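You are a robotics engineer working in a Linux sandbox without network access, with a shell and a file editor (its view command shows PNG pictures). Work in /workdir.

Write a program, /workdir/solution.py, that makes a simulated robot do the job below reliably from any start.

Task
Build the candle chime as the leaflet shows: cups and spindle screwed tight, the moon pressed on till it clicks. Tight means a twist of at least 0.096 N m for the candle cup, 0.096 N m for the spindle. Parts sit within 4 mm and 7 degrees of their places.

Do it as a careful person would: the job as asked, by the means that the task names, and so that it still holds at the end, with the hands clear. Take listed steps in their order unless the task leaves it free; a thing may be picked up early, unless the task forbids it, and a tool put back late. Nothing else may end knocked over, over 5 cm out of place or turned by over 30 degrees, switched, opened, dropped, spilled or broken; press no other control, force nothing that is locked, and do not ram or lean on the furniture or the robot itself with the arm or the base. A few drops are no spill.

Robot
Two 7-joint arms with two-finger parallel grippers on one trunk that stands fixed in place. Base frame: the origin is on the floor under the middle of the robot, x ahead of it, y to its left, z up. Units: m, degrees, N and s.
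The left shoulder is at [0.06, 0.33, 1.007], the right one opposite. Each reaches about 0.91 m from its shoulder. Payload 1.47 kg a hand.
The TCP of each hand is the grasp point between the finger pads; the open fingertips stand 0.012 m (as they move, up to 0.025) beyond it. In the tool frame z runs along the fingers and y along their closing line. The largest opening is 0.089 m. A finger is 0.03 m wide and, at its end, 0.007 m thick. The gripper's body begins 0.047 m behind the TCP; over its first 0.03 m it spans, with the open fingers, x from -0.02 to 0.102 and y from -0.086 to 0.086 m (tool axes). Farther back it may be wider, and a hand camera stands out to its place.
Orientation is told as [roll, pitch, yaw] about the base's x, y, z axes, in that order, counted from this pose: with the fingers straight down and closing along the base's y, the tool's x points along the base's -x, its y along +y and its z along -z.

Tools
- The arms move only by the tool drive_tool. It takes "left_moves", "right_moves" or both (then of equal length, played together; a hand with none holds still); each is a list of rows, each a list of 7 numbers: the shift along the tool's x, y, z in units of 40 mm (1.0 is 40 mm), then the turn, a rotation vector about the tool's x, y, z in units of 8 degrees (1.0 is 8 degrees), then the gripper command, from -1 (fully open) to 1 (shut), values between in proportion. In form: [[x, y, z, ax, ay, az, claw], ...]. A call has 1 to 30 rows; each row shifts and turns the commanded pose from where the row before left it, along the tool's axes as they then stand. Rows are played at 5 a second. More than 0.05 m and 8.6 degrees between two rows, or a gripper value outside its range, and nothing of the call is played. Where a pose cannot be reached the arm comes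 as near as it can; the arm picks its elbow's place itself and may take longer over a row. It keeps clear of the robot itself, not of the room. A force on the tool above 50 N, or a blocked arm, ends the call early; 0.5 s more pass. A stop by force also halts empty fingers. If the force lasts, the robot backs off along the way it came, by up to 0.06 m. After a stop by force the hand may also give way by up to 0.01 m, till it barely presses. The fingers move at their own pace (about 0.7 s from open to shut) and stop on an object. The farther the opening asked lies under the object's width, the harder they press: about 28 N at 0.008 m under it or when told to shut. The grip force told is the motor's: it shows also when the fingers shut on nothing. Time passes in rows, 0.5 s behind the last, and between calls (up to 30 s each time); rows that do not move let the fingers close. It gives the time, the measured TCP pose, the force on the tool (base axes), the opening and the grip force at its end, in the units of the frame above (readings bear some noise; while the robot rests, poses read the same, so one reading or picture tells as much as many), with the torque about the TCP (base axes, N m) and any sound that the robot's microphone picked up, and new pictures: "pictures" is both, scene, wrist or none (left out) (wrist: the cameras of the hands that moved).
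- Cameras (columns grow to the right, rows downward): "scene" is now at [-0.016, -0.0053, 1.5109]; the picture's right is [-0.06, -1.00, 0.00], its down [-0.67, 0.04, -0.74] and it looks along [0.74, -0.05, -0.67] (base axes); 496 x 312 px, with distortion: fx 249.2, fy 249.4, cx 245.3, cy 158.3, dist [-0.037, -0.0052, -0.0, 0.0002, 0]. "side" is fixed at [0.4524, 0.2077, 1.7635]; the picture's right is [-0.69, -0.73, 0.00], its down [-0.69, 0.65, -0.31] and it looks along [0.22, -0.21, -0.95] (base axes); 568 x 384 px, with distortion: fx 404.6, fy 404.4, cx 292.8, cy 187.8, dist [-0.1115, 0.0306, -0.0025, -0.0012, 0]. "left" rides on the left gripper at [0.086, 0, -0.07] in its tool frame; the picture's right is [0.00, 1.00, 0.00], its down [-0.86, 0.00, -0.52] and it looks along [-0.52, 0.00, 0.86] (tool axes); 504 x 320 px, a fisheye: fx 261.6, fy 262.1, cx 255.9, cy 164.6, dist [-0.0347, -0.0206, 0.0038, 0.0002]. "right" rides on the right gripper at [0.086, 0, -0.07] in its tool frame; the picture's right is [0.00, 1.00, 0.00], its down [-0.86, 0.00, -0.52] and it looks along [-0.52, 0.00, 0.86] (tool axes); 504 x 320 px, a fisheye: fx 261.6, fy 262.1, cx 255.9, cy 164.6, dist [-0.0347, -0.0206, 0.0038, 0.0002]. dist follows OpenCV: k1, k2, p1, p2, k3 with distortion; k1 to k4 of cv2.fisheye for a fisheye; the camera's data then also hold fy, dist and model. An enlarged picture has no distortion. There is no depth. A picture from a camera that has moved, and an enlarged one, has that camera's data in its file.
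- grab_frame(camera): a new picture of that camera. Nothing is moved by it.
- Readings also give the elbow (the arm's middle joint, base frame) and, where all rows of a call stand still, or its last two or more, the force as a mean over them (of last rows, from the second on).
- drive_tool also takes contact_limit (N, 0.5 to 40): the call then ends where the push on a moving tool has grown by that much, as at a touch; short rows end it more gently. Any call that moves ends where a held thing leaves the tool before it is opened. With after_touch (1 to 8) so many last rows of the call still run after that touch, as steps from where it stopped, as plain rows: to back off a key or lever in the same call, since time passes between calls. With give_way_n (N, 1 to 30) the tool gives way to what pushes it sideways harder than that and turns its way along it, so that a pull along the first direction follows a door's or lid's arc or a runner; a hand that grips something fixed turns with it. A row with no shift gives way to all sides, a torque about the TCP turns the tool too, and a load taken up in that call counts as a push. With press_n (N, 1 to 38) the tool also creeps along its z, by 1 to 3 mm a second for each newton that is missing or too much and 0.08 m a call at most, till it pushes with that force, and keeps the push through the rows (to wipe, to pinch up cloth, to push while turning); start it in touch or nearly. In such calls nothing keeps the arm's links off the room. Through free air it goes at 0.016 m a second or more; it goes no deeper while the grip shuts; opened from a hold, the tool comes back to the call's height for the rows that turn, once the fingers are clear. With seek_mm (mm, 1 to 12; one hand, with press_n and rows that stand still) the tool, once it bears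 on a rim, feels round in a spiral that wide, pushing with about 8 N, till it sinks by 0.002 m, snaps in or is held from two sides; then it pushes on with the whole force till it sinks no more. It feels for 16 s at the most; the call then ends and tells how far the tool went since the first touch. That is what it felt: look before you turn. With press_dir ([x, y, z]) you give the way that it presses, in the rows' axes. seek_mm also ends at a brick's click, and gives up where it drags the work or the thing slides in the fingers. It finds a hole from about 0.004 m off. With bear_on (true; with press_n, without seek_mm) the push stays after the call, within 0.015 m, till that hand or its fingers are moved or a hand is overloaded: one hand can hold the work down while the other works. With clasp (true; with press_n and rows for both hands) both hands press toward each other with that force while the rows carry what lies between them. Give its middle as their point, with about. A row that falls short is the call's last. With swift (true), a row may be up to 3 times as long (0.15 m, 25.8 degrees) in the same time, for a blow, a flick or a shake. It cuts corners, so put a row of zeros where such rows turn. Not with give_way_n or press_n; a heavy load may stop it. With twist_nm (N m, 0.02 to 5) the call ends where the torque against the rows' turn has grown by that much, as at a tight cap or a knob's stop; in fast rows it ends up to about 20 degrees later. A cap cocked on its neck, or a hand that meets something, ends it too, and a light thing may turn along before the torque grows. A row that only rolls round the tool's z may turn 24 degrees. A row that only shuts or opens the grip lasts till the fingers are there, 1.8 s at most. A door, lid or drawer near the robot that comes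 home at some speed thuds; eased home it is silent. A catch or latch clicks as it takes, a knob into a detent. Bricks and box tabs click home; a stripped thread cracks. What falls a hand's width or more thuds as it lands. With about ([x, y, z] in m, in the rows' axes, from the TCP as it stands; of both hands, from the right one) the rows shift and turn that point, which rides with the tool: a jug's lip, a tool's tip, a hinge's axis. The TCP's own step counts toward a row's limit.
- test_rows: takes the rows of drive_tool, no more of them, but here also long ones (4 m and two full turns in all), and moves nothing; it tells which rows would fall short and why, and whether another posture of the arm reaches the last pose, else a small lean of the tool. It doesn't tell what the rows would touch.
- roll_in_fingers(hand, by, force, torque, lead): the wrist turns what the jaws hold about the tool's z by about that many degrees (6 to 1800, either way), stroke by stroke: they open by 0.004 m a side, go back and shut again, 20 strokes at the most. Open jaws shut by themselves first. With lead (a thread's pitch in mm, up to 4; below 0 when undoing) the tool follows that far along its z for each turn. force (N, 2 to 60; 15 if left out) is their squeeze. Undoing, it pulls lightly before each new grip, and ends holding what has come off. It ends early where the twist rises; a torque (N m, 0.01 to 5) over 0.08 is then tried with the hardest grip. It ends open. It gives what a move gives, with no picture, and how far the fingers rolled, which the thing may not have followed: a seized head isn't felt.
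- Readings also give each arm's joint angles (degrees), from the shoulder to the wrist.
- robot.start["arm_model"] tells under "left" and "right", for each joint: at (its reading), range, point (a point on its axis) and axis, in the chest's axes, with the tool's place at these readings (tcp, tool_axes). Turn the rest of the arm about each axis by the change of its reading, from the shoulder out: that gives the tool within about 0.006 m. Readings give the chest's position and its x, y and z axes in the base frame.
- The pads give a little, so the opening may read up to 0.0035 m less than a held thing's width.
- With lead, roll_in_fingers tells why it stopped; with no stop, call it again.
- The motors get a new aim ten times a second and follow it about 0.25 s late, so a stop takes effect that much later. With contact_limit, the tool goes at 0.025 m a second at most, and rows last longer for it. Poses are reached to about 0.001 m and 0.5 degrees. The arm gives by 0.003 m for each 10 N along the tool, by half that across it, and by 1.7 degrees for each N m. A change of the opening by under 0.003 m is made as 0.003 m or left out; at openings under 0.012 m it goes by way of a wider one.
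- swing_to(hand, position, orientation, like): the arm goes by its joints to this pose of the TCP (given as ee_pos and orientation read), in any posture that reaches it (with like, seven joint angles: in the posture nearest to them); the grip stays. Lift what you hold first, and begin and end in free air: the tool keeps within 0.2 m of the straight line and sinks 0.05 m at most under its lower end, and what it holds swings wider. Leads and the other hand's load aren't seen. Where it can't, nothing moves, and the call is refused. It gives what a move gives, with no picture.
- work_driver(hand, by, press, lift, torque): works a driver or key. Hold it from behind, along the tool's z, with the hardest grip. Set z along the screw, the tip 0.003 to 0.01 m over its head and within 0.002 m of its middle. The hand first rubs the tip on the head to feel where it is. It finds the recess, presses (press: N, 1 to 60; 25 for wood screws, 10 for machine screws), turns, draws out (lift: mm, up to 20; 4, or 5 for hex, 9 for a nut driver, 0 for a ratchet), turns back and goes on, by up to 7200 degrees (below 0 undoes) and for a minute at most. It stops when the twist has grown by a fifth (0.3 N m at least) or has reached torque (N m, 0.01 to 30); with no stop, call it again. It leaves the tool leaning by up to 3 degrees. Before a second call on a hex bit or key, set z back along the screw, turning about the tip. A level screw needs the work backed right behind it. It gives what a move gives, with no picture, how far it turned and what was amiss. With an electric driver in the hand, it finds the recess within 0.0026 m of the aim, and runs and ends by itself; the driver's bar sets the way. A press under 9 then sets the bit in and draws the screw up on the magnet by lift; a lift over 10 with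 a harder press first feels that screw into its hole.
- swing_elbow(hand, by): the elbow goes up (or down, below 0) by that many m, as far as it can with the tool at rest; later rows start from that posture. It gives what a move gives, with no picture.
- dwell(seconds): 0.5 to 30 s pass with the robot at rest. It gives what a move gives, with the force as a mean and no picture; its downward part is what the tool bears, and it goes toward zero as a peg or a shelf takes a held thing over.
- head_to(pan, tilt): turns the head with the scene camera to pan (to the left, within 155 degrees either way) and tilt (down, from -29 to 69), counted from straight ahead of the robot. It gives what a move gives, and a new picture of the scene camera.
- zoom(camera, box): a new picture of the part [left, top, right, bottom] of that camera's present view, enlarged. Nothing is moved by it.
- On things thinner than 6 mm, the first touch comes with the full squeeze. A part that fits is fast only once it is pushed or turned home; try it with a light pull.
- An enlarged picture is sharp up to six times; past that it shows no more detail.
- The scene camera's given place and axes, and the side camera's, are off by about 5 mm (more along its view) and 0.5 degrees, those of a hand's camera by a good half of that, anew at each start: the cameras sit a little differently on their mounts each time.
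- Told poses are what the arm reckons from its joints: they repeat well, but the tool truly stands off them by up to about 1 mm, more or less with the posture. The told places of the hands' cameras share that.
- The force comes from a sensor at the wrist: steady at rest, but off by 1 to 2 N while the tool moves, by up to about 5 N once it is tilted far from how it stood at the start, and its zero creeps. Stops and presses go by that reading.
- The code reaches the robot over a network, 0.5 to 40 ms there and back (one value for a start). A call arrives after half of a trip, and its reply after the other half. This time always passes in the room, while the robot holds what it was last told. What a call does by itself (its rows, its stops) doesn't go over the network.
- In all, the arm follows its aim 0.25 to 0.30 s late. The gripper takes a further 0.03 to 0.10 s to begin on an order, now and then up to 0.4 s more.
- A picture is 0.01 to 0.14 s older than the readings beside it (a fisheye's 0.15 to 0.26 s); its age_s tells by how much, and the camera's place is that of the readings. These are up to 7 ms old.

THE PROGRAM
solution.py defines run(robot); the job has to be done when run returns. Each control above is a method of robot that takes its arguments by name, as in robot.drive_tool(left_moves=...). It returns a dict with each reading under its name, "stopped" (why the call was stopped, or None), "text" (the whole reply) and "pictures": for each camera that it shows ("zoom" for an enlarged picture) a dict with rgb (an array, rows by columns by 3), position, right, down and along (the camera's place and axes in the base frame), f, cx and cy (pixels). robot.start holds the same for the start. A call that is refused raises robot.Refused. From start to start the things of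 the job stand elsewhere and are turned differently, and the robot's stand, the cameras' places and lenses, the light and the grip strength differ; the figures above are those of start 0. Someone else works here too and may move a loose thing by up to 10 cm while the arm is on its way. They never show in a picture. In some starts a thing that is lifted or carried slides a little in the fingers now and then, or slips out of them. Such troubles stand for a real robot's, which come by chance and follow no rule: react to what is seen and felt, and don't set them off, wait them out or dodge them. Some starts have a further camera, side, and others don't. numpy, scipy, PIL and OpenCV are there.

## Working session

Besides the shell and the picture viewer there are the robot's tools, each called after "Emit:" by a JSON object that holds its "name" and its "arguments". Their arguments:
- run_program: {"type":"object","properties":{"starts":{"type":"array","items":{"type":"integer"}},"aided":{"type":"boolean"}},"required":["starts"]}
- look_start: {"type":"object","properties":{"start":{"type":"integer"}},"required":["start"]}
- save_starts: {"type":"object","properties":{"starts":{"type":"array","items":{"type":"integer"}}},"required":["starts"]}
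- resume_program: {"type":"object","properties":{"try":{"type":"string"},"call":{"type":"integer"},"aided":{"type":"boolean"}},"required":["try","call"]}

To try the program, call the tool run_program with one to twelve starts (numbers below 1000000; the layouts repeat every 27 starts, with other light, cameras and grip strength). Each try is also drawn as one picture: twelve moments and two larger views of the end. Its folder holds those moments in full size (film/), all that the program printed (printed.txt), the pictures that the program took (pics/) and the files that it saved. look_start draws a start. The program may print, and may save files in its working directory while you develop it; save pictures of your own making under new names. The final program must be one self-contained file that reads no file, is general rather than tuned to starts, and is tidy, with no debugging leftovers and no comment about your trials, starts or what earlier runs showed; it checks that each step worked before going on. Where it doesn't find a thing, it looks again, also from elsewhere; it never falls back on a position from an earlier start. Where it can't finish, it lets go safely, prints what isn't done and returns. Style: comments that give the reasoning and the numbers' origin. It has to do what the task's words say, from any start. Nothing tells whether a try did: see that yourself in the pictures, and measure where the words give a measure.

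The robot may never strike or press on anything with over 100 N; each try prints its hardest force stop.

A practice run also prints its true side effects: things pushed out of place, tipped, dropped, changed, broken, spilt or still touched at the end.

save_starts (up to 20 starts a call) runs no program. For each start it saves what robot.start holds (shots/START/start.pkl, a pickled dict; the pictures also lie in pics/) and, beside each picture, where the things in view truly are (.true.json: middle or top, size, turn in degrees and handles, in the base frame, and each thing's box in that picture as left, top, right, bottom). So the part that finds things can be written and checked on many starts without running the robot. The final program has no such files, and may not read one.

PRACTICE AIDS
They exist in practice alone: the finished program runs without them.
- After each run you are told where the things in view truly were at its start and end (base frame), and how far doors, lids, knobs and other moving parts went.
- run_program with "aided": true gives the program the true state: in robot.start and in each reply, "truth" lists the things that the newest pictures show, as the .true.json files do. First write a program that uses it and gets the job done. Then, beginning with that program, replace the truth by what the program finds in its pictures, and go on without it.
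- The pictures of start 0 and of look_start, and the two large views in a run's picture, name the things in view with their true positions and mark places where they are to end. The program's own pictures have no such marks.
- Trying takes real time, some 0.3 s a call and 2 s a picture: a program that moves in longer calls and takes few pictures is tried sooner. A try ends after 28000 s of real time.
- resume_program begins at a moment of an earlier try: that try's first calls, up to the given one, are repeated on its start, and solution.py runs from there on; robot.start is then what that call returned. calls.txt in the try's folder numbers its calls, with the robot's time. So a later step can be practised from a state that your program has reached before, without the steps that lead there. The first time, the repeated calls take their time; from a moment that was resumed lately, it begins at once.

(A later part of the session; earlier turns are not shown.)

```bash
cd /workdir; cat src/g_job.py
```

```text
# ----------------------------------------------------------------------- job

TRIES = 5               # of each step
GIVE = 0.15 * MM        # how far the arm gives sideways for each newton
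TIGHT = 0.16            # N m: the 0.096 that is asked, and three times the torque reading's noise
SNUG = 0.09             # N m: well over that noise, and what the fingers can still give on a thin shaft
PITCH = 1 * MM
PRESSES = (12, 18, 24, 32)      # N: a push fit takes from 6 to 30


class Seat(Thing):
    """A part as it sits on its parent; the place is given in the parent's frame (mm)."""

    def __init__(self, kind, parent, x=0, y=0, z=0, turned_by=0):
        self.parent, self.place, self.tried = parent, move(x * MM, y * MM, z * MM) @ turn(z=turned_by), False
        super().__init__(kind, [*parent.links, Link(self.place)])

    @property
    def home(self):
        return self.parent.pose @ self.place

    @property
    def height(self):
        """How far it is short of home."""
        return (inverse(self.home) @ self.pose)[2, 3]

    @property
    def spun(self):
        return bearing((inverse(self.home) @ self.pose)[:3, 0])

    def set(self, height, spun=0):
        self.links[-1].nominal, self.links[-1].correction = self.place @ move(z=height) @ turn(z=spun), np.zeros(6)


class Job(World):

    # ---- looking

    def picture(self, arm, thing, margin=0.01):
        return self.shoot(arm, around(thing.middle, thing.mesh.radius + margin))

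    def pictures(self, arms, points):
        """A close picture from each arm; and from the last a wide one, since close ones hardly show how the base is turned."""
        views = [self.shoot(arm, points) for arm in arms]
        wide = np.concatenate([points, around(self.base.middle, (PLATE[0], PLATE[0], 0))])
        return [*views, self.shoot(arms[-1], wide, views[-1].links[0])]

    def pictures_of(self, arms, thing, margin=0.01):
        return self.pictures(arms, around(thing.middle, thing.mesh.radius + margin))

    def face(self, arm, thing, down=35):
        """Brings the arm's camera close to the thing, looking from so many degrees off straight down."""
        def wish(T, eye):
            sight = eye - thing.middle
            return ((angle(sight, UP) - down) / 15) ** 2 + 15 * abs(length(sight) - 2.2 * thing.mesh.radius)

        space = self.space([thing.middle], arm)
        self.travel(arm, self.viewpoint(arm, thing.middle, space, wish, near=thing.mesh.radius + 3 * MM))

    def besides(self, *things):
        return [other for other in self.things if other not in things]

    def stack(self, top):
        """A built part, all that it stands on, and what stands on it."""
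        return [self.base, *(seat for seat in self.built if seat.links[-1] in top.links or seat.parent is top)]

    def recognise(self, thing, views):
        """From afar, a part can be mistaken for itself lying another way: tries all ways again on close pictures."""
        others, spots = self.besides(thing), self.spots(0.003)
        locate(thing, views, slack(thing, 4), others)
        rival = seek(thing.kind, views, spots[length((spots - thing.middle)[:, :2]) < 0.025], others, enough=1)
        was = likeness(thing.kind, thing.pose[None], views, around=others)[0]
        note(self.robot, 'recognise', thing.kind.name, round(was, 2), thing.pose[:3, 2], *((round(rival.score, 2), rival.pose[:3, 2]) if rival else ()))
        if rival and likeness(thing.kind, rival.pose[None], views, around=others)[0] > 1.2 * was:
            thing.links = rival.links
        self.refind(thing, views)

    def refind(self, thing, views):
        """Corrects a loose thing's pose by close pictures."""
        share = pinpoint(thing, views, self.besides(thing))
        note(self.robot, 'refind', thing.kind.name, round(share, 2), thing.middle / MM, 'tilt', round(angle(thing.pose[:3, 2], UP), 1), 'yaw', round(bearing(thing.pose[:3, 0])), views=views, things=[thing])
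        if share < SEEN:
            self.loose.remove(thing)
            self.refuted.append(thing)
            raise Trouble(f"the {thing.kind.name} is no longer where it was seen")

    def find_load(self, arm, views):
        """Finds how the part truly sits between the fingers, and gives the leeways of that."""
        load = arm.load
        load.links[0] = next(view for view in views if arm.camera.mount in view.links).links[0]
        free_to_spin = bool(load.kind.period) and not arm.plan.grip.flat and not arm.plan.grip.at

        def slips(mm, degrees):
            """The pads hold it in their middle and along their plane; it can slide and turn in that plane."""
            return {load.links[1]: leeway((mm, 0.3, mm), (1, degrees, 1)), load.links[2]: leeway(0, (0, 0, 4 * free_to_spin))}

        # It most likely sits as it was taken, or as last seen. A wider search counts only if it fits clearly better,
        # since the end of a part is easily matched to the rim of the seat behind it.
        best, most, last_seen = None, -1, load.links[1].correction
        for start, mm, degrees in ((np.zeros(6), 0, 0), (last_seen, 0, 0), (last_seen, 3, 8), (last_seen, 15, 30)):
            load.links[1].correction, leeways = start, slips(max(mm, 3), max(degrees, 8))
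            width = 1.5 * scan(load, views, leeways, self.things) if mm else 5
            share = adjust([load], views, leeways, width, self.things)[0][0]
            if free_to_spin and (best is None or share < 0.5):
                scan_spin(load, views, min(45, load.kind.period / 2), self.things)
                share = adjust([load], views, leeways, 5, self.things)[0][0]
            if share > most + 0.04:
                best, most = (leeways, [(link.nominal, link.correction) for link in leeways]), share
            if mm and most > 0.5:
                break
        leeways, states = best
        for link, state in zip(leeways, states):
            link.nominal, link.correction = state
        return leeways

    def measure(self, top, views, holder=None):
        """Corrects the poses of a built part and its stack, and of the holder's load, by close pictures.

        The first view's hand counts as standing where it is told, so that the result is good for that hand's moves.
        """
        stack, held = self.stack(top) if top else [], [holder.load] if holder else []
        leeways = {seat.links[-1]: leeway((side, side, 0.5), (tilt, tilt, spun))
                   for seat in stack[1:] for side, tilt, spun in [seat.kind.play]}
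        leeways[self.base.links[0]] = leeway((2, 2, 0.5), (0.1, 0.1, 1))
        leeways.update({view.links[0]: 1.5 * POSE_ERROR for view in views if view.links[0] is not views[0].links[0]})
        leeways.update(self.find_load(holder, views) if holder else {})

        def fitted():
            shares, counts = np.transpose(adjust(stack + held, views, leeways, 8, self.besides(*stack)))
            return shares, counts, np.average(shares[:len(stack)], weights=counts[:len(stack)] + 1e-9) if stack else 1

        shares, counts, share = fitted()
        # The lightest touch sets the carrier, a striker or the wheel spinning.
        spun = [seat for seat, seen, count in zip(stack, shares, counts) if seat.kind.spins_freely and seen < 0.55 and count > 100]
        if any([scan_spin(seat, views, seat.kind.period / 2, self.besides(seat)) for seat in spun]):
            shares, counts, share = fitted()
        searched = share < 0.5
        if share < 0.5:
            # The base may have been pushed, and the column may lean by its 2.3 degrees of play.
            ranges = {seat.links[-1]: leeway(0, (2.5, 2.5, 0)) for seat in stack if seat.kind is COLUMN}
            scan(stack[counts[:len(stack)].argmax()], views, {self.base.links[0]: leeway((3, 3, 0)), **ranges}, self.besides(*stack))
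            shares, counts, share = fitted()
        self.base.links[0].accept()
        note(self.robot, 'measure', 'SEARCHED' * int(searched), 'SPUN' * len(spun), {t.kind.name[:4]: (round(float(s), 2), int(n)) for t, s, n in zip(stack + held, shares, counts) if n}, 'base', self.base.pose[:3, 3] / MM, round(bearing(self.base.pose[:3, 0]), 1), *[('lean', (t.pose[:2, 2] / DEG).round(1)) for t in stack if t.kind is COLUMN], *[('held', (l.links[1].correction / leeway(1, 1)).round(1), round(float(bearing((l.links[1].nominal @ l.links[2].pose @ holder.plan.hold)[:3, 0])), 1)) for l in held], 'obs', [(v.links[0].correction[:3] / MM).round(1) for v in views[1:2]], views=views, things=stack + held)
        if share < SEEN:
            raise Trouble(f"the {top.kind.name} is no longer where it was seen")
        if held and shares[-1] < SEEN:
            raise Trouble(f"the {held[0].kind.name} is not seen between the fingers")

    def occupant(self, seat, views):
        """The part that the pictures show in the seat, home or part of the way; None if an empty seat fits them better."""
        self.measure(seat.parent, views)
        views = views[:-1]      # the wide one adds nothing here
        stack = [thing for thing in self.stack(seat.parent) if thing is not seat]
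        best, most = None, evidence(stack, views, self.besides(seat, *stack))
        empty = most
        for height in (seat.height, *np.arange(0, seat.kind.depth + 4, 6) * MM):
            thing = Thing(seat.kind, [Link(seat.pose @ move(z=height - seat.height))])
            share = pinpoint(thing, views, self.besides(seat))
            weight = evidence([*stack, thing], views, self.besides(seat, *stack))
            if weight > most:
                best, most, kept = thing, weight, share
                if share > 0.6:
                    break
        off = inverse(seat.home) @ (best or seat).pose
        note(self.robot, 'check', seat.kind.name, best and round(kept, 2), 'evidence', round(most - empty), off[:3, 3] / MM, rotvec(off) / DEG, views=views, things=[best or seat])
        return best

    @staticmethod
    def sits(thing, seat, short):
        """Whether the thing is in the seat, or at most so many mm short of it; within three quarters of the task's bounds."""
        if thing is None:
            return False
        off = inverse(seat.home) @ thing.pose
        x, y, z = (apply(off, thing.mesh.middle[None] * UP)[0] - thing.mesh.middle * UP) / MM
        return np.hypot(x, y) < 3 and -3 < z < short + 2 and angle(off[:3, 2], UP) < 5

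    def inspect(self, seat):
        """The seat's occupant, seen from two new places."""
        for arm in self.arms:
            self.face(arm, seat, RANDOM.uniform(45, 75))
        return self.occupant(seat, self.pictures_of(self.arms, seat, 0.03))

    def check(self, arm, seat, short):
        """The seat's occupant, seen from where the hands are; if it doesn't seem to sit there, from new places."""
        thing = self.occupant(seat, self.pictures_of((arm, self.other(arm)), seat, 0.015))
        return thing if self.sits(thing, seat, short) else self.inspect(seat)

    # ---- gripping

    def plan(self, thing, path_of, grips=None, arms=None, rival=None):
        ends = path_of(np.full((1, 3), 0.5))[0][0, [0, -1]]
        space = self.space(apply(ends, thing.mesh.middle[None])[:, 0], without=[thing])
        plan = best_plan(arms or self.arms, thing, grips or thing.kind.grips, path_of, space, rival)
        note(self.robot, 'plan', thing.kind.name, plan=plan)
        return plan

    def plans_for(self, thing, seat):
        """One plan that takes the thing to the seat; else two, with a meeting in the air between them; else none."""
        direct = self.plan(thing, carrying(thing, seat))
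        if direct and direct.cost < 4.5:
            return [direct]
        for grip, arm in itertools.product(thing.kind.grips, self.nearest_first(thing)):
            giver = self.plan(thing, lifting(thing), [grip], [arm])
            taker = giver and self.plan(thing, lowering(seat), arms=[self.other(arm)], rival=rival_of(giver))
            if taker and (direct is None or max(giver.cost, taker.cost) + 2 < direct.cost):
                middle = self.tray.pose[:3, 3]
                place = meeting([giver, taker], thing.kind, middle, self.space([middle + 0.2 * UP], without=[thing]))
                if place is not None:
                    giver.path, taker.path = np.r_[giver.path, place[None]], np.r_[place[None], taker.path]
                    return [giver, taker]
        return [direct] if direct else []

    def nearest_first(self, thing):
        return sorted(self.arms, key=lambda arm: length(thing.middle - arm.shoulder))

    def make_way(self, arm, tools, opening):
        """Sends the other hand home if it is near where this one is to go."""
        other = self.other(arm)
        space = Space(None, filling(other.bodies(other.aim, other.width)), tools[:1, :3, 3])
        if space.clearance(arm, tools, opening).min() < 0.04:
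            self.go_home(other)

    def stand_off(self, plan, thing):
        """Goes to where the open fingers point at the thing."""
        if not self.other(plan.arm).load:
            self.make_way(plan.arm, plan.tools, plan.opening)
        plan.arm.set_fingers(plan.opening)
        self.travel(plan.arm, thing.pose @ plan.hold @ move(z=-STAND_OFF))

    def pick(self, thing, seat):
        """Picks the thing up for the seat, and gives the plans; none if there is no grip for that."""
        views = []
        if not thing.sunk:
            arm = self.nearest_first(thing)[0]
            self.face(arm, thing)
            views.append(self.picture(arm, thing, 0.025))
            self.recognise(thing, views)
        for _ in range(3):
            plans = self.plans_for(thing, seat)
            if not plans:
                return plans
            plan, arm = plans[0], plans[0].arm
            self.stand_off(plan, thing)
            views.insert(0, self.picture(arm, thing))
            self.refind(thing, views)
            if length(thing.skin - apply(plan.path[0], thing.mesh.skin)).max() < 3 * MM:
                break
        # Should the grip fail, it is not known where the thing is.
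        self.loose.remove(thing)
        arm.reach(plan, thing)
        arm.squeeze()
        arm.carry(thing.kind)
        arm.slide(pose(plan.path[2, :3, 3] - plan.path[0, :3, 3]) @ arm.aim, 6 * MM)
        return plans

    def hand_over(self, giver, taker):
        """Passes the part from one hand to the other."""
        load = giver.arm.load
        self.make_way(giver.arm, giver.tools, giver.opening)
        self.travel(giver.arm, giver.path[-1] @ giver.hold)
        load.links[0] = Link(giver.arm.told)
        for _ in range(2):
            self.stand_off(taker, load)
            self.measure(None, [self.picture(plan.arm, load) for plan in (taker, giver)], giver.arm)
        taker.arm.reach(taker, load)
        taker.arm.squeeze()
        giver.arm.withdraw()
        taker.arm.carry(load.kind)

    def nudge(self, thing):
        """Pushes a loose part along the ground, away from what keeps the hands off it."""
        space = self.space([thing.middle], without=[thing])
< truncated lines 276-325 >
....skin[::len(kind.mesh.skin) // 30]).swapaxes(0, 1)], 0)
            return (rows[:, 2] / (4 * MM) + np.floor(rows[:, 4]) + shortfall(room, 5 * MM, 35 * MM, 3)
                    + ease(arm, T @ hold, opening, space, 5 * MM))

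        x, y = TRAY_HALF - 0.04
        goal = part(search(cost, (-x, -y, 0, -180, 0), (x, y, 0.08, 180, len(ways)), first=3000)[0][None])[0] @ hold
        self.travel(arm, move(z=2 * HOVER) @ goal, rest=0)
        arm.slide(move(z=-4 * MM) @ goal, 2 * MM, contact_limit=3)
        arm.withdraw()

    def free_hands(self):
        for arm in sorted(self.arms, key=lambda arm: bool(arm.load)):
            if arm.load:
                self.set_down(arm)
            elif arm.plan:
                arm.withdraw()

    # ---- joining

    def watch(self, plan, target, earlier):
        """Puts the other hand's camera where it sees the target from the side, and gives that line of sight.

        It looks across the working camera's line, across the plane in which the part can slip, and not as it did earlier.
        """
        arm, other = plan.arm, self.other(plan.arm)
        tools = plan.tools[[-5, -3, -1]]    # over the seat, in it, and drawn back
        working = unit((tools[0] @ arm.camera.pose)[:3, 3] - target)

        def wish(T, eye):
            sight = unit(eye - target)
            return (2 * dot(sight, working) ** 2 + 2 * (1 - abs(dot(sight, tools[0, :3, 1]))) ** 2 + ((angle(sight, UP) - 62) / 18) ** 2
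                    + 12 * length(eye - target) + sum(np.maximum(3 - angle(sight, each) / 12, 0) for each in earlier))

        space = self.space([target], other, extra=[filling(arm.bodies(T, plan.opening)[:2]) for T in tools])
        self.travel(other, self.viewpoint(other, target, space, wish, near=0.022), rest=SETTLE * bool(earlier))
        return (other.aim @ other.camera.pose)[:3, 3] - target

    def insert(self, plan, seat):
        """Brings the held part over its seat, lines it up by both cameras, lowers it and lets go."""
        arm, kind = plan.arm, seat.kind
        end = inverse(seat.home) @ plan.path[-1]
        spun, last, mouth = bearing(end[:3, 0]), end[2, 3], kind.depth * MM
        joint = (seat.home @ move(z=mouth))[:3, 3]

        def tool(height):
            return seat.home @ turn(z=spun) @ move(z=height) @ inverse(arm.in_hand)

        def height():
            return (inverse(seat.home) @ arm.told @ arm.in_hand)[2, 3]

        def measure():
            points = np.concatenate([around(joint, 0.03), apply(arm.told @ arm.in_hand, kind.mesh.skin[::10])])
            self.measure(seat.parent, self.pictures((arm, self.other(arm)), points), arm)
            # The hand makes up for a slip by standing otherwise than planned, and there may be no room for that.
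            tools = np.array([tool(mouth), tool(last), tool(last) @ move(z=-STAND_OFF)])
            if self.space([joint]).clearance(arm, tools, plan.opening, laden=False).min() < -2 * MM or arm.strain(tools).max() > 1.2:
                raise Trouble(f"the {kind.name} has slipped too far in the fingers")

        def lower():
            """Slowly where it meets its seat and where it gets home, since a stop comes 0.3 s late."""
            free, aside, stalls = arm.feel(joint)[0], np.zeros(3), 0
            bottom = last - 1.5 * MM * (last < (kind.short + 0.5) * MM)
            for goal, step in ((max(mouth - 5 * MM, bottom), MM), (last + 4 * MM, 3 * MM), (bottom, MM)):
                while height() > goal + MM and not arm.slide(pose(aside) @ tool(goal), step, contact_limit=3):
                    if height() < last + 1.5 * MM:
                        return True
                    # A chamfer pushes it toward the middle; the arm follows by as much as it has given.
                    force = arm.feel(joint)[0] - free
                    note(self.robot, 'stall', round(height() / MM, 1), force)
                    aside, stalls = aside + force * GIVE * (1, 1, 0), stalls + 1
                    if stalls > 4:
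                        return False
            return True

        seat.tried, sights = True, []
        seat.set(kind.short * MM, spun * (kind.period == 360))
        for _ in range(3):
            sights.append(self.watch(plan, joint + 5 * MM * UP, sights))
            self.travel(arm, tool(mouth + HOVER))
            measure()
            arm.slide(tool(mouth + 3 * MM), 4 * MM, rest=SETTLE)
            measure()
            if lower():
                note(self.robot, 'seated', round(height() / MM, 1), round(last / MM, 1))
                return arm.withdraw()
            arm.slide(move(z=mouth + HOVER - height()) @ arm.aim, 3 * MM, rest=SETTLE)
        raise Trouble(f"the {kind.name} does not go into its seat")

    def fit(self, seat):
        """Fetches a part and puts it into the seat. After a slip it may have fallen in, wholly or in part."""
        kind = seat.kind
        thing = self.inspect(seat) if seat.tried else None
        if not self.sits(thing, seat, kind.short):
            if thing:
                thing.sunk = kind.depth
                self.loose.append(thing)
            plan = self.fetch(seat)
            self.insert(plan, seat)
            thing = self.check(plan.arm, seat, kind.short)
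            if not self.sits(thing, seat, kind.short):
                raise Trouble(f"the {kind.name} is not seen in its seat")
        if kind.spins_freely:
            seat.set(seat.height, wrap(bearing((inverse(seat.home) @ thing.pose)[:3, 0]), kind.period))
        self.built.append(seat)

    def grasp(self, seat, degrees, grips=None):
        """Puts a hand's fingers round a built part so that they can turn it that way; gives the hand and how far it can."""
        plan = self.plan(seat, twisting(seat, degrees), grips)
        if plan is None:
            raise Trouble(f"no hand can turn the {seat.kind.name}")
        self.stand_off(plan, seat)
        self.measure(seat, self.pictures_of([plan.arm], seat))
        plan.arm.reach(plan, seat)
        return plan.arm, bearing((inverse(plan.path[0]) @ plan.path[-1])[:3, 0])

    def screw(self, seat):
        """Screws the part down by its widest grip; a long thread first by whichever grip allows the longest strokes."""
        kind = seat.kind
        if seat.height > 4 * PITCH:
            self.strokes(seat, kind.grips, SNUG)[0].withdraw()
        arm, tight = self.strokes(seat, kind.grips[:1], TIGHT)
        if tight and seat.parent is not self.base:
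            # The twist has taken the column to the end of its play of about 7 degrees: back to the middle.
            arm.play([seat.pose @ turn(z=4) @ inverse(seat.pose) @ arm.aim], rest=1)
        arm.withdraw()
        thing = self.check(arm, seat, 0)
        if not (tight and self.sits(thing, seat, 0)):
            seat.set((inverse(seat.home) @ (thing or seat).pose)[2, 3])
            raise Trouble(f"the {kind.name} is not screwed home")

    def strokes(self, seat, grips, enough):
        """Turns the part clockwise, stroke by stroke, till the twist is enough; gives the hand and whether it got so."""
        arm, sweep = self.grasp(seat, -1000, grips)
        sweep, hold, axis = abs(sweep), arm.plan.hold, seat.pose[:3, 3]

        def turned():
            return -bearing((inverse(seat.pose) @ arm.aim @ inverse(hold))[:3, 0])

        def arc(end):
            """From where the tool is to that angle. It follows the thread, and presses on it by up to 1 N."""
            angles = np.linspace(turned(), end, int(abs(end - turned()) / ROW[1]) + 2)[1:]
            return seat.pose @ turn(z=-angles) @ move(z=-(PITCH / 360 + 0.3 * MM / sweep) * angles) @ hold

        free = np.mean([arm.feel(axis)[1] for _ in range(2)], 0)
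        for _ in range(int(360 * (seat.height / PITCH + 1.5) / sweep) + 1):
            arm.aim, twists = arm.told, []
            arm.squeeze(arc(sweep), twist_nm=SNUG)
            # Where the twist has stopped the stroke, it goes on in small steps, each felt at rest.
            for _ in range(int(sweep)):
                if turned() > sweep - 2:
                    break
                twists.append((arm.feel(axis, arc(turned() + 2.5))[1] - free)[2])
                note(self.robot, 'twist', round(turned()), round(twists[-1], 3))
                if twists[-1] > enough:
                    seat.set(0)
                    return arm, True
                if len(twists) >= 3 and max(twists[-3:]) < SNUG / 2:
                    arm.play(arc(sweep), twist_nm=SNUG)
                    twists = []
            note(self.robot, 'stroke', round(turned()), 'z', round((inverse(seat.home) @ arm.told @ inverse(hold))[2, 3] / MM, 1))
            seat.links[-1].nominal = seat.links[-1].nominal @ move(z=-np.clip(seat.height, 0, PITCH * sweep / 360))
            arm.set_fingers(arm.plan.opening, arc(0))
        return arm, False

    def align(self, seat, heading):
        """Turns a part that is free to spin till it points as on the leaflet, to half of the 4 mm and 7 degrees allowed."""
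        arm = self.nearest_first(seat)[0]
        self.face(arm, seat)
        for _ in range(6):
            self.measure(seat, self.pictures_of([arm], seat))
            degrees = wrap(heading - bearing((inverse(self.base.pose) @ seat.pose)[:3, 0]), seat.kind.period)
            note(self.robot, 'align', round(degrees, 1))
            if abs(degrees) < 3.5 and all(length(each.place[:2, 3]) * abs(degrees) * DEG < 2 * MM for each in self.built if each.parent is seat):
                return
            arm, sweep = self.grasp(seat, degrees)
            angles = np.linspace(0, sweep, int(abs(sweep) / 5) + 2)[1:]
            arm.squeeze(seat.pose @ turn(z=angles) @ arm.plan.hold, rest=2)
            seat.set(seat.height, bearing((inverse(seat.home) @ arm.told @ inverse(arm.plan.hold))[:3, 0]))
            arm.withdraw()
        raise Trouble(f"the {seat.kind.name} does not turn into place")

    def press(self, seat):
        """Presses the moon down till it clicks, with the side of the shut fingers: that is level, so it pushes straight."""
        space = self.space([seat.middle], without=[seat])
        top = np.ptp(seat.mesh.skin[:, 2])

        def tool(headings, height):
            return pose((seat.home @ move(z=top + height))[:3, 3] + 15 * MM * UP) @ tool_axes(headings, 90) @ move(z=-8 * MM)

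        # Across the crescent, lest its edge get between the fingers.
        headings = np.arange(-120, 120, 3.0)
        along = 4 * np.cos((headings - bearing(seat.pose[:3, 0])) * DEG) ** 8
        costs = np.array([ease(arm, tool(headings, 0), 0, space, 10 * MM) + along for arm in self.arms])
        if costs.min() >= FORBIDDEN:
            raise Trouble(f"no hand can press the {seat.kind.name}")
        arm, heading = self.arms[costs.min(1).argmin()], headings[costs.min(0).argmin()]
        # The shut fingers would hide it, so it is measured beforehand.
        self.face(arm, seat, 60)
        self.measure(seat, self.pictures_of([arm], seat, 0.03))
        over = tool(heading, seat.height + HOVER)
        self.make_way(arm, np.array([over, over @ move(z=-STAND_OFF)]), 0)
        arm.set_fingers(0)
        self.travel(arm, over, rest=0)
        arm.heard, clicked = "", False
        if not arm.slide(tool(heading, -3 * MM), 2 * MM, contact_limit=3):
            for force in PRESSES:
                arm.play(rest=12, press_n=force, press_dir=[-1, 0, 0])
                note(self.robot, 'press', force, arm.told[:3, 3] / MM, arm.read('force'), arm.heard)
                clicked = "snap" in arm.heard or "click" in arm.heard
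                if clicked:
                    break
        # Straight up and well clear, since a drag on the moon would leave the column leaning.
        arm.aim = arm.told
        arm.slide(move(z=2 * HOVER) @ arm.aim, 3 * MM, rest=1)
        if not clicked:
            raise Trouble(f"the {seat.kind.name} does not click")
        seat.set(0, seat.spun)

    def straighten(self, top, column):
        """Stands the column upright by the topmost part: once pushed to the end of its play, it stays leaning."""
        whole = Thing(None, self.base.links, Mesh(box(10, 10, 0, 280)))
        for _ in range(3):
            for arm in self.arms:
                self.face(arm, whole, 60)
            self.measure(top, [self.picture(arm, whole) for arm in self.arms])
            off = (self.base.pose - top.pose)[:3, 3] * (1, 1, 0)
            note(self.robot, 'straighten', off / MM)
            if length(off) < 3 * MM:
                return
            arm, _ = self.grasp(top, 1)
            arm.squeeze(line(arm.aim, pose((self.base.pose - top.pose)[:3, 3] * (1, 1, 0)) @ arm.aim, MM), rest=2)
            arm.withdraw()
            column.set(0, column.spun)
        raise Trouble("the column stays leaning")

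    # ---- the whole

    def prepare(self):
        for arm in self.arms:
            arm.slide(move(z=max(0, arm.home[2, 3] - arm.aim[2, 3])) @ arm.aim)
            arm.swing_home()
        self.calibrate()
        self.survey()

    def steps(self):
        """The leaflet's steps in its order. Heights are those of each seat over its parent's underside."""
        cups = [Seat(CUP, self.base, x, y, 8) for x, y in STUDS]
        column = Seat(COLUMN, self.base, z=8)
        bar, spindle = Seat(BAR, column, z=119.6, turned_by=90), Seat(SPINDLE, column, z=124.1)
        # The carrier first points an arm at the robot: turned as on the leaflet, its far eye is out of reach.
        carrier, moon = Seat(CARRIER, spindle, z=72, turned_by=-145), Seat(MOON, spindle, z=112.7, turned_by=90)
        vane = Seat(VANE, spindle, z=88)
        strikers = [Seat(STRIKER, carrier, 78 * np.cos(eye * DEG), 78 * np.sin(eye * DEG), -53) for eye in EYES]
        return [*((step, cup) for cup in cups for step in (self.fit, self.screw)),
                (self.fit, column), (self.fit, bar), (self.fit, spindle), (self.screw, spindle),
                *((self.fit, Seat(CANDLE, cup, z=13)) for cup in cups),
                *((self.fit, Seat(BELL, bar, x, z=6.8)) for x in (-52, 52)),
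                (self.fit, carrier), *((self.fit, striker) for striker in strikers),
                *((self.align, seat, -90) for seat in (carrier, *strikers)),
                (self.fit, vane), (self.align, vane, 0),
                (self.fit, moon), (self.align, moon, 90), (self.press, moon), (self.straighten, moon, column)]

    def persist(self, step, *arguments):
        """Does the step; after trouble, frees the hands, looks at the table anew and does it again."""
        for tries in range(1, TRIES + 1):
            try:
                self.free_hands()
                if self.tray:
                    self.survey()
                return step(*arguments)
            except (Trouble, self.robot.Refused) as trouble:
                self.surveyed = False
                note(self.robot, 'TROUBLE', trouble)
                if tries == TRIES:
                    raise
                print(f"{trouble}: trying again")
```

Emit:
{"name": "run_program", "arguments": {"starts": [3,4,12,13], "aided": true}}

```text
start 3: the program ran to its end; ended at 1780 s after 823 calls; force stops 0; side effects: none; picture: runs/025_start3/film.png
truly, at the start (base frame, m): chime candle middle [0.587, 0.29, 0.798], turned -90.0 degrees; chime candle middle [0.637, 0.29, 0.798], turned -90.0 degrees; chime candle middle [0.687, 0.29, 0.798], turned -90.0 degrees; chime candle middle [0.737, 0.29, 0.798], turned -90.0 degrees; chime column middle [0.667, 0.22, 0.819], turned -90.0 degrees; bell bar middle [0.837, -0.04, 0.776], turned -90.0 degrees; dome bell middle [0.529, -0.159, 0.755], turned -119.0 degrees; dome bell middle [0.616, -0.206, 0.757], turned 116.0 degrees; star carrier middle [0.782, -0.255, 0.769], turned -90.0 degrees; star striker middle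 [0.582, -0.375, 0.8], turned -105.0 degrees; star striker middle [0.642, -0.375, 0.8], turned -85.0 degrees; star striker middle [0.702, -0.375, 0.8], turned -65.0 degrees; vane wheel middle [0.792, 0.2, 0.771], turned -90.0 degrees; candle cup middle [0.55, 0.321, 0.764], turned 88.0 degrees; candle cup middle [0.729, 0.115, 0.764], turned 1.0 degrees; candle cup middle [0.515, -0.051, 0.755], turned 57.0 degrees
truly, at the end (base frame, m): chime candle middle [0.734, 0.004, 0.818], turned 88.0 degrees; chime candle middle [0.734, -0.082, 0.818], turned -30.0 degrees; chime candle middle [0.648, 0.003, 0.818], turned -89.0 degrees; chime candle middle [0.649, -0.083, 0.818], turned -131.0 degrees; chime column middle [0.691, -0.04, 0.825], turned 180.0 degrees; bell bar middle [0.691, -0.039, 0.894], turned -91.0 degrees; dome bell middle [0.692, 0.013, 0.893], turned 162.0 degrees; dome bell middle [0.691, -0.092, 0.893], turned 121.0 degrees; star carrier middle [0.681, -0.023, 0.962], turned 30.0 degrees; star striker middle [0.769, -0.04, 0.95], turned -91.0 degrees; star striker middle [0.652, 0.028, 0.95], turned 89.0 degrees; star striker middle [0.652, -0.108, 0.95], turned 90.0 degrees; vane wheel middle [0.691, -0.039, 0.981], turned -44.0 degrees; candle cup middle [0.649, -0.083, 0.773], turned 149.0 degrees; candle cup middle [0.734, 0.004, 0.773], turned -51.0 degrees; candle cup middle [0.735, -0.082, 0.773], turned -45.0 degrees
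built 19 t 1780.2 calls 823 wall 2471

start 4: the program ran to its end; ended at 1870 s after 880 calls; force stops 0; side effects: none; picture: runs/025_start4/film.png
truly, at the start (base frame, m): chime candle middle [0.587, 0.29, 0.798], turned -90.0 degrees; chime candle middle [0.637, 0.29, 0.798], turned -90.0 degrees; chime candle middle [0.687, 0.29, 0.798], turned -90.0 degrees; chime candle middle [0.737, 0.29, 0.798], turned -90.0 degrees; chime column middle [0.667, 0.22, 0.819], turned -90.0 degrees; bell bar middle [0.837, -0.04, 0.776], turned -90.0 degrees; dome bell middle [0.663, 0.148, 0.757], turned -35.0 degrees; dome bell middle [0.507, 0.042, 0.748], turned -58.0 degrees; star carrier middle [0.782, -0.255, 0.769], turned -90.0 degrees; star striker middle [0.582, -0.375, 0.8], turned -105.0 degrees; star striker middle [0.642, -0.375, 0.8], turned -85.0 degrees; vane wheel middle [0.792, 0.2, 0.771], turned -90.0 degrees; candle cup middle [0.544, 0.401, 0.755], turned -112.0 degrees; candle cup middle [0.516, 0.132, 0.755], turned 96.0 degrees; candle cup middle [0.66, -0.222, 0.764], turned -100.0 degrees; candle cup middle [0.509, -0.156, 0.755], turned 97.0 degrees
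truly, at the end (base frame, m): chime candle middle [0.733, 0.003, 0.818], turned 110.0 degrees; chime candle middle [0.733, -0.084, 0.818], turned -140.0 degrees; chime candle middle [0.647, 0.003, 0.818], turned -104.0 degrees; chime candle middle [0.647, -0.082, 0.818], turned -138.0 degrees; chime column middle [0.69, -0.04, 0.825], turned -1.0 degrees; bell bar middle [0.69, -0.041, 0.894], turned -92.0 degrees; dome bell middle [0.692, 0.012, 0.893], turned -12.0 degrees; dome bell middle [0.688, -0.092, 0.893], turned -131.0 degrees; star carrier middle [0.71, -0.04, 0.962], turned -91.0 degrees; star striker middle [0.768, -0.042, 0.95], turned -93.0 degrees; star striker middle [0.654, 0.029, 0.95], turned 90.0 degrees; star striker middle [0.649, -0.106, 0.95], turned 88.0 degrees; vane wheel middle [0.69, -0.04, 0.981], turned -136.0 degrees; candle cup middle [0.647, -0.083, 0.773], turned 76.0 degrees; candle cup middle [0.647, 0.003, 0.773], turned 24.0 degrees; candle cup middle [0.733, 0.003, 0.773], turned 5.0 degrees
call 227 the cup is no longer where it was seen: trying again
built 19 t 1869.7 calls 880 wall 2639

start 12: the program ran to its end; ended at 1920 s after 854 calls; force stops 0; side effects: none; picture: runs/025_start12/film.png
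truly, at the start (base frame, m): chime candle middle [0.587, 0.34, 0.798], turned -90.0 degrees; chime candle middle [0.637, 0.34, 0.798], turned -90.0 degrees; chime candle middle [0.687, 0.34, 0.798], turned -90.0 degrees; chime candle middle [0.737, 0.34, 0.798], turned -90.0 degrees; chime column middle [0.667, 0.27, 0.819], turned -90.0 degrees; bell bar middle [0.837, 0.01, 0.776], turned -90.0 degrees; dome bell middle [0.569, 0.164, 0.757], turned -120.0 degrees; dome bell middle [0.521, -0.16, 0.753], turned 151.0 degrees; star carrier middle [0.782, -0.205, 0.769], turned -90.0 degrees; star striker middle [0.582, -0.325, 0.8], turned -105.0 degrees; star striker middle [0.642, -0.325, 0.8], turned -85.0 degrees; star striker middle [0.702, -0.325, 0.8], turned -65.0 degrees; vane wheel middle [0.792, 0.25, 0.771], turned -90.0 degrees; candle cup middle [0.79, 0.344, 0.764], turned 44.0 degrees; candle cup middle [0.516, 0.033, 0.755], turned -100.0 degrees; candle cup middle [0.66, -0.124, 0.764], turned -170.0 degrees
truly, at the end (base frame, m): chime candle middle [0.734, 0.051, 0.818], turned 87.0 degrees; chime candle middle [0.734, -0.034, 0.818], turned -109.0 degrees; chime candle middle [0.649, 0.052, 0.818], turned -79.0 degrees; chime candle middle [0.648, -0.033, 0.818], turned -92.0 degrees; chime column middle [0.691, 0.01, 0.825], turned -1.0 degrees; bell bar middle [0.691, 0.01, 0.894], turned -91.0 degrees; dome bell middle [0.692, 0.061, 0.893], turned -66.0 degrees; dome bell middle [0.691, -0.043, 0.893], turned -105.0 degrees; star carrier middle [0.682, 0.026, 0.962], turned 29.0 degrees; star striker middle [0.769, 0.007, 0.95], turned -91.0 degrees; star striker middle [0.655, 0.078, 0.95], turned 88.0 degrees; star striker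 middle [0.651, -0.057, 0.95], turned 87.0 degrees; vane wheel middle [0.692, 0.01, 0.981], turned -137.0 degrees; candle cup middle [0.648, 0.053, 0.773], turned -34.0 degrees; candle cup middle [0.734, -0.034, 0.773], turned 159.0 degrees; candle cup middle [0.734, 0.052, 0.773], turned -123.0 degrees
built 19 t 1919.5 calls 854 wall 2749

start 13: the program ran to its end; ended at 2106 s after 919 calls; force stops 0; side effects: none; picture: runs/025_start13/film.png
truly, at the start (base frame, m): chime candle middle [0.587, 0.19, 0.798], turned -90.0 degrees; chime candle middle [0.637, 0.19, 0.798], turned -90.0 degrees; chime candle middle [0.687, 0.19, 0.798], turned -90.0 degrees; chime candle middle [0.737, 0.19, 0.798], turned -90.0 degrees; chime column middle [0.667, 0.12, 0.819], turned -90.0 degrees; bell bar middle [0.837, -0.14, 0.776], turned -90.0 degrees; dome bell middle [0.688, 0.045, 0.757], turned 26.0 degrees; dome bell middle [0.515, -0.255, 0.748], turned -150.0 degrees; star carrier middle [0.782, -0.355, 0.769], turned -90.0 degrees; star striker middle [0.582, -0.475, 0.8], turned -105.0 degrees; star striker middle [0.642, -0.475, 0.8], turned -85.0 degrees; vane wheel middle [0.792, 0.1, 0.771], turned -90.0 degrees; candle cup middle [0.706, 0.236, 0.764], turned 33.0 degrees; candle cup middle [0.507, -0.061, 0.755], turned 140.0 degrees; candle cup middle [0.6, -0.39, 0.764], turned 51.0 degrees; candle cup middle [0.503, -0.395, 0.753], turned 95.0 degrees
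truly, at the end (base frame, m): chime candle middle [0.735, -0.097, 0.818], turned -119.0 degrees; chime candle middle [0.734, -0.183, 0.818], turned -89.0 degrees; chime candle middle [0.649, -0.097, 0.818], turned -20.0 degrees; chime candle middle [0.648, -0.182, 0.818], turned -146.0 degrees; chime column middle [0.691, -0.14, 0.825], turned 179.0 degrees; bell bar middle [0.692, -0.14, 0.894], turned -92.0 degrees; dome bell middle [0.693, -0.088, 0.893], turned -81.0 degrees; dome bell middle [0.69, -0.192, 0.893], turned -41.0 degrees; star carrier middle [0.71, -0.14, 0.962], turned -91.0 degrees; star striker middle [0.769, -0.141, 0.95], turned 89.0 degrees; star striker middle [0.654, -0.071, 0.95], turned 89.0 degrees; star striker middle [0.651, -0.206, 0.95], turned 89.0 degrees; vane wheel middle [0.691, -0.139, 0.981], turned -46.0 degrees; candle cup middle [0.648, -0.182, 0.773], turned 96.0 degrees; candle cup middle [0.735, -0.097, 0.773], turned -155.0 degrees; candle cup middle [0.734, -0.183, 0.773], turned 65.0 degrees
call 612 the bell has left the fingers: trying again
call 841 the moon has left the fingers: trying again
built 19 t 2106.1 calls 919 wall 3058
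```

```bash
cd /workdir; for s in 3 4 12 13; do echo == $s; grep -n "TROUBLE\|align\|## press\|straighten\|leant\|stall\|SEARCHED\|twist" runs/025_start$s/log.txt | grep "##\|leant" | cut -c1-170 | awk '/twist/{t=t" "$NF; next} {if(t){print "twists",t; t=""}; print}' ; done
```

```text
== 3
twists  0.16 0.229 0.068 0.088 0.078 0.137 0.158 0.167 0.138 0.153 0.161
346:## stall 6.7 [-0.41  0.35  0.72]
twists  0.155 0.173 0.072 0.121 0.002 0.001 0.143 0.172
973:## ======== align star carrier t 1550.0 wall 2095
978:## align 53.4
993:## align 0.7
994:## ======== align striker t 1573.4 wall 2137
999:## align 2.8
1000:## ======== align striker t 1577.4 wall 2143
1005:## align 1.9
1006:## ======== align striker t 1581.3 wall 2148
1011:## align 1.3
1045:## ======== align vane wheel t 1625.1 wall 2219
1050:## align -1.1
1105:## ======== align moon t 1732.5 wall 2405
1110:## align -0.0
1123:## press 12 [ 685.6  -40.5 1051.7] [-1.6  2.3 11.8] 
1125:## press 18 [ 686.7  -40.2 1050.6] [-1.3  2.2 17.8] snap
1127:## ======== straighten moon t 1768.3 wall 2458
1133:## straighten [ 1.19 -0.67 -0.  ]
== 4
twists  0.131 0.152 0.153 0.172
163:## measure SEARCHED  {'base': (0.76, 702), 'cup': (0.68, 758)} base [691.35 -41.43 749.7 ] 0.3 ('held', array([-1.1, -0. ,  2.5,  0.1,  2.9,  0. ]), -0.0) obs [array(
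twists  0.364 0.114 0.144 0.143 0.156 0.142 0.212
316:## TROUBLE the cup is no longer where it was seen
362:## stall 7.3 [-0.46 -0.4   0.35]
365:## stall 6.9 [-0.77  0.07  0.55]
368:## stall 6.6 [-0.31 -0.11 -0.16]
twists  0.11 0.14 0.16
451:## stall 19.5 [-0.19  0.07 -0.01]
twists  0.032 0.039 0.038 0.03 0.049 0.059 0.057 0.04 0.065 0.061 0.055 0.088 0.043 0.049 0.054 0.047 0.061 0.052 0.063 0.061 0.034 0.036 0.065 0.041 0.047 0.065 0.052 0.07 0.057 0.069 0.161 0.011 0.009 -0.003 0.124 0.102 -0.005 0.272
742:## stall 11.4 [-0.14  0.14  0.15]
777:## stall 16.3 [-0.23  0.43  0.16]
1064:## ======== align star carrier t 1636.4 wall 2272
1069:## align 53.3
1084:## align 0.9
1085:## ======== align striker t 1660.9 wall 2310
1090:## align 3.5
1091:## ======== align striker t 1665.3 wall 2316
1096:## align 0.2
1097:## ======== align striker t 1668.9 wall 2321
1102:## align 2.2
1136:## ======== align vane wheel t 1712.4 wall 2398
1141:## align 0.3
1195:## ======== align moon t 1810.2 wall 2560
1200:## align -28.6
1215:## align -0.2
1225:## press 12 [ 682.4  -40.9 1051.9] [ 1.4 -0.1 11.7] 
1227:## press 18 [ 682.8  -41.  1050.7] [ 1.6  0.  18.2] snap
1229:## ======== straighten moon t 1856.9 wall 2626
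1235:## straighten [ 1.4   1.27 -0.  ]
== 12
twists  0.142 0.152 0.175
159:## stall 7.3 [0.29 0.09 1.18]
162:## stall 7.2 [-0.12 -0.14  1.13]
165:## stall 7.2 [-0.02  0.13  0.94]
168:## stall 7.2 [ 0.15 -0.18  1.3 ]
171:## stall 6.7 [0.49 0.55 0.58]
187:## stall 6.2 [ 1.84 -0.24  0.9 ]
twists  0.166 0.099 0.117 0.136 0.155 0.166 0.149 0.157 0.176 0.16 0.003 0.028 0.185
974:## ======== align star carrier t 1596.7 wall 2230
979:## align 55.4
994:## align -0.1
995:## ======== align striker t 1621.4 wall 2264
1000:## align -0.3
1001:## ======== align striker t 1625.6 wall 2269
1006:## align 0.2
1007:## ======== align striker t 1628.9 wall 2274
1012:## align 0.1
1046:## ======== align vane wheel t 1673.2 wall 2344
1051:## align 0.1
1136:## ======== align moon t 1857.6 wall 2665
1141:## align -28.6
1156:## align -1.8
1167:## press 12 [ 684.8    8.9 1051.6] [-0.4 -0.9 12.5] 
1169:## press 18 [ 686.1    9.8 1050.6] [-0.6 -0.8 17.5] snap
1171:## ======== straighten moon t 1906.9 wall 2736
1177:## straighten [ 0.79 -0.35 -0.  ]
== 13
twists  0.117 0.093 0.156 0.119 0.134 0.209 0.067 0.088 0.117 0.108 0.157 0.127 0.126 0.107 0.295 0.14 0.139 0.15 0.15 0.159 0.279
359:## stall 7.1 [-0.27 -0.05 -0.09]
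twists  0.098 0.119 0.125 0.147 0.163 -0.009 -0.005 0.084 0.104 -0.032 0.016 0.155 0.188
700:## stall 16.5 [ 0.05 -0.02  0.07]
703:## stall 16.6 [ 0.07 -0.05 -0.29]
706:## stall 16.4 [ 0.3   0.2  -0.17]
709:## stall 16.4 [ 0.13  0.07 -0.15]
712:## stall 16.3 [-0.15  0.22 -0.19]
854:## TROUBLE the bell has left the fingers
1039:## ======== align star carrier t 1701.8 wall 2397
1044:## align 55.4
1058:## align 0.3
1059:## ======== align striker t 1723.0 wall 2433
1064:## align -0.3
1065:## ======== align striker t 1726.9 wall 2438
1070:## align -0.4
1071:## ======== align striker t 1731.5 wall 2445
1076:## align -0.1
1109:## ======== align vane wheel t 1775.0 wall 2520
1114:## align -0.2
1167:## TROUBLE the moon has left the fingers
1239:## ======== align moon t 2058.7 wall 2993
1244:## align -0.1
1257:## press 12 [ 683.1 -139.8 1052.7] [-1.1 -1.5 12. ] 
1259:## press 18 [ 684.  -139.9 1051.6] [-1.2 -1.5 17.4] snap
1261:## ======== straighten moon t 2093.2 wall 3045
1267:## straighten [ 1.53  0.58 -0.  ]
```

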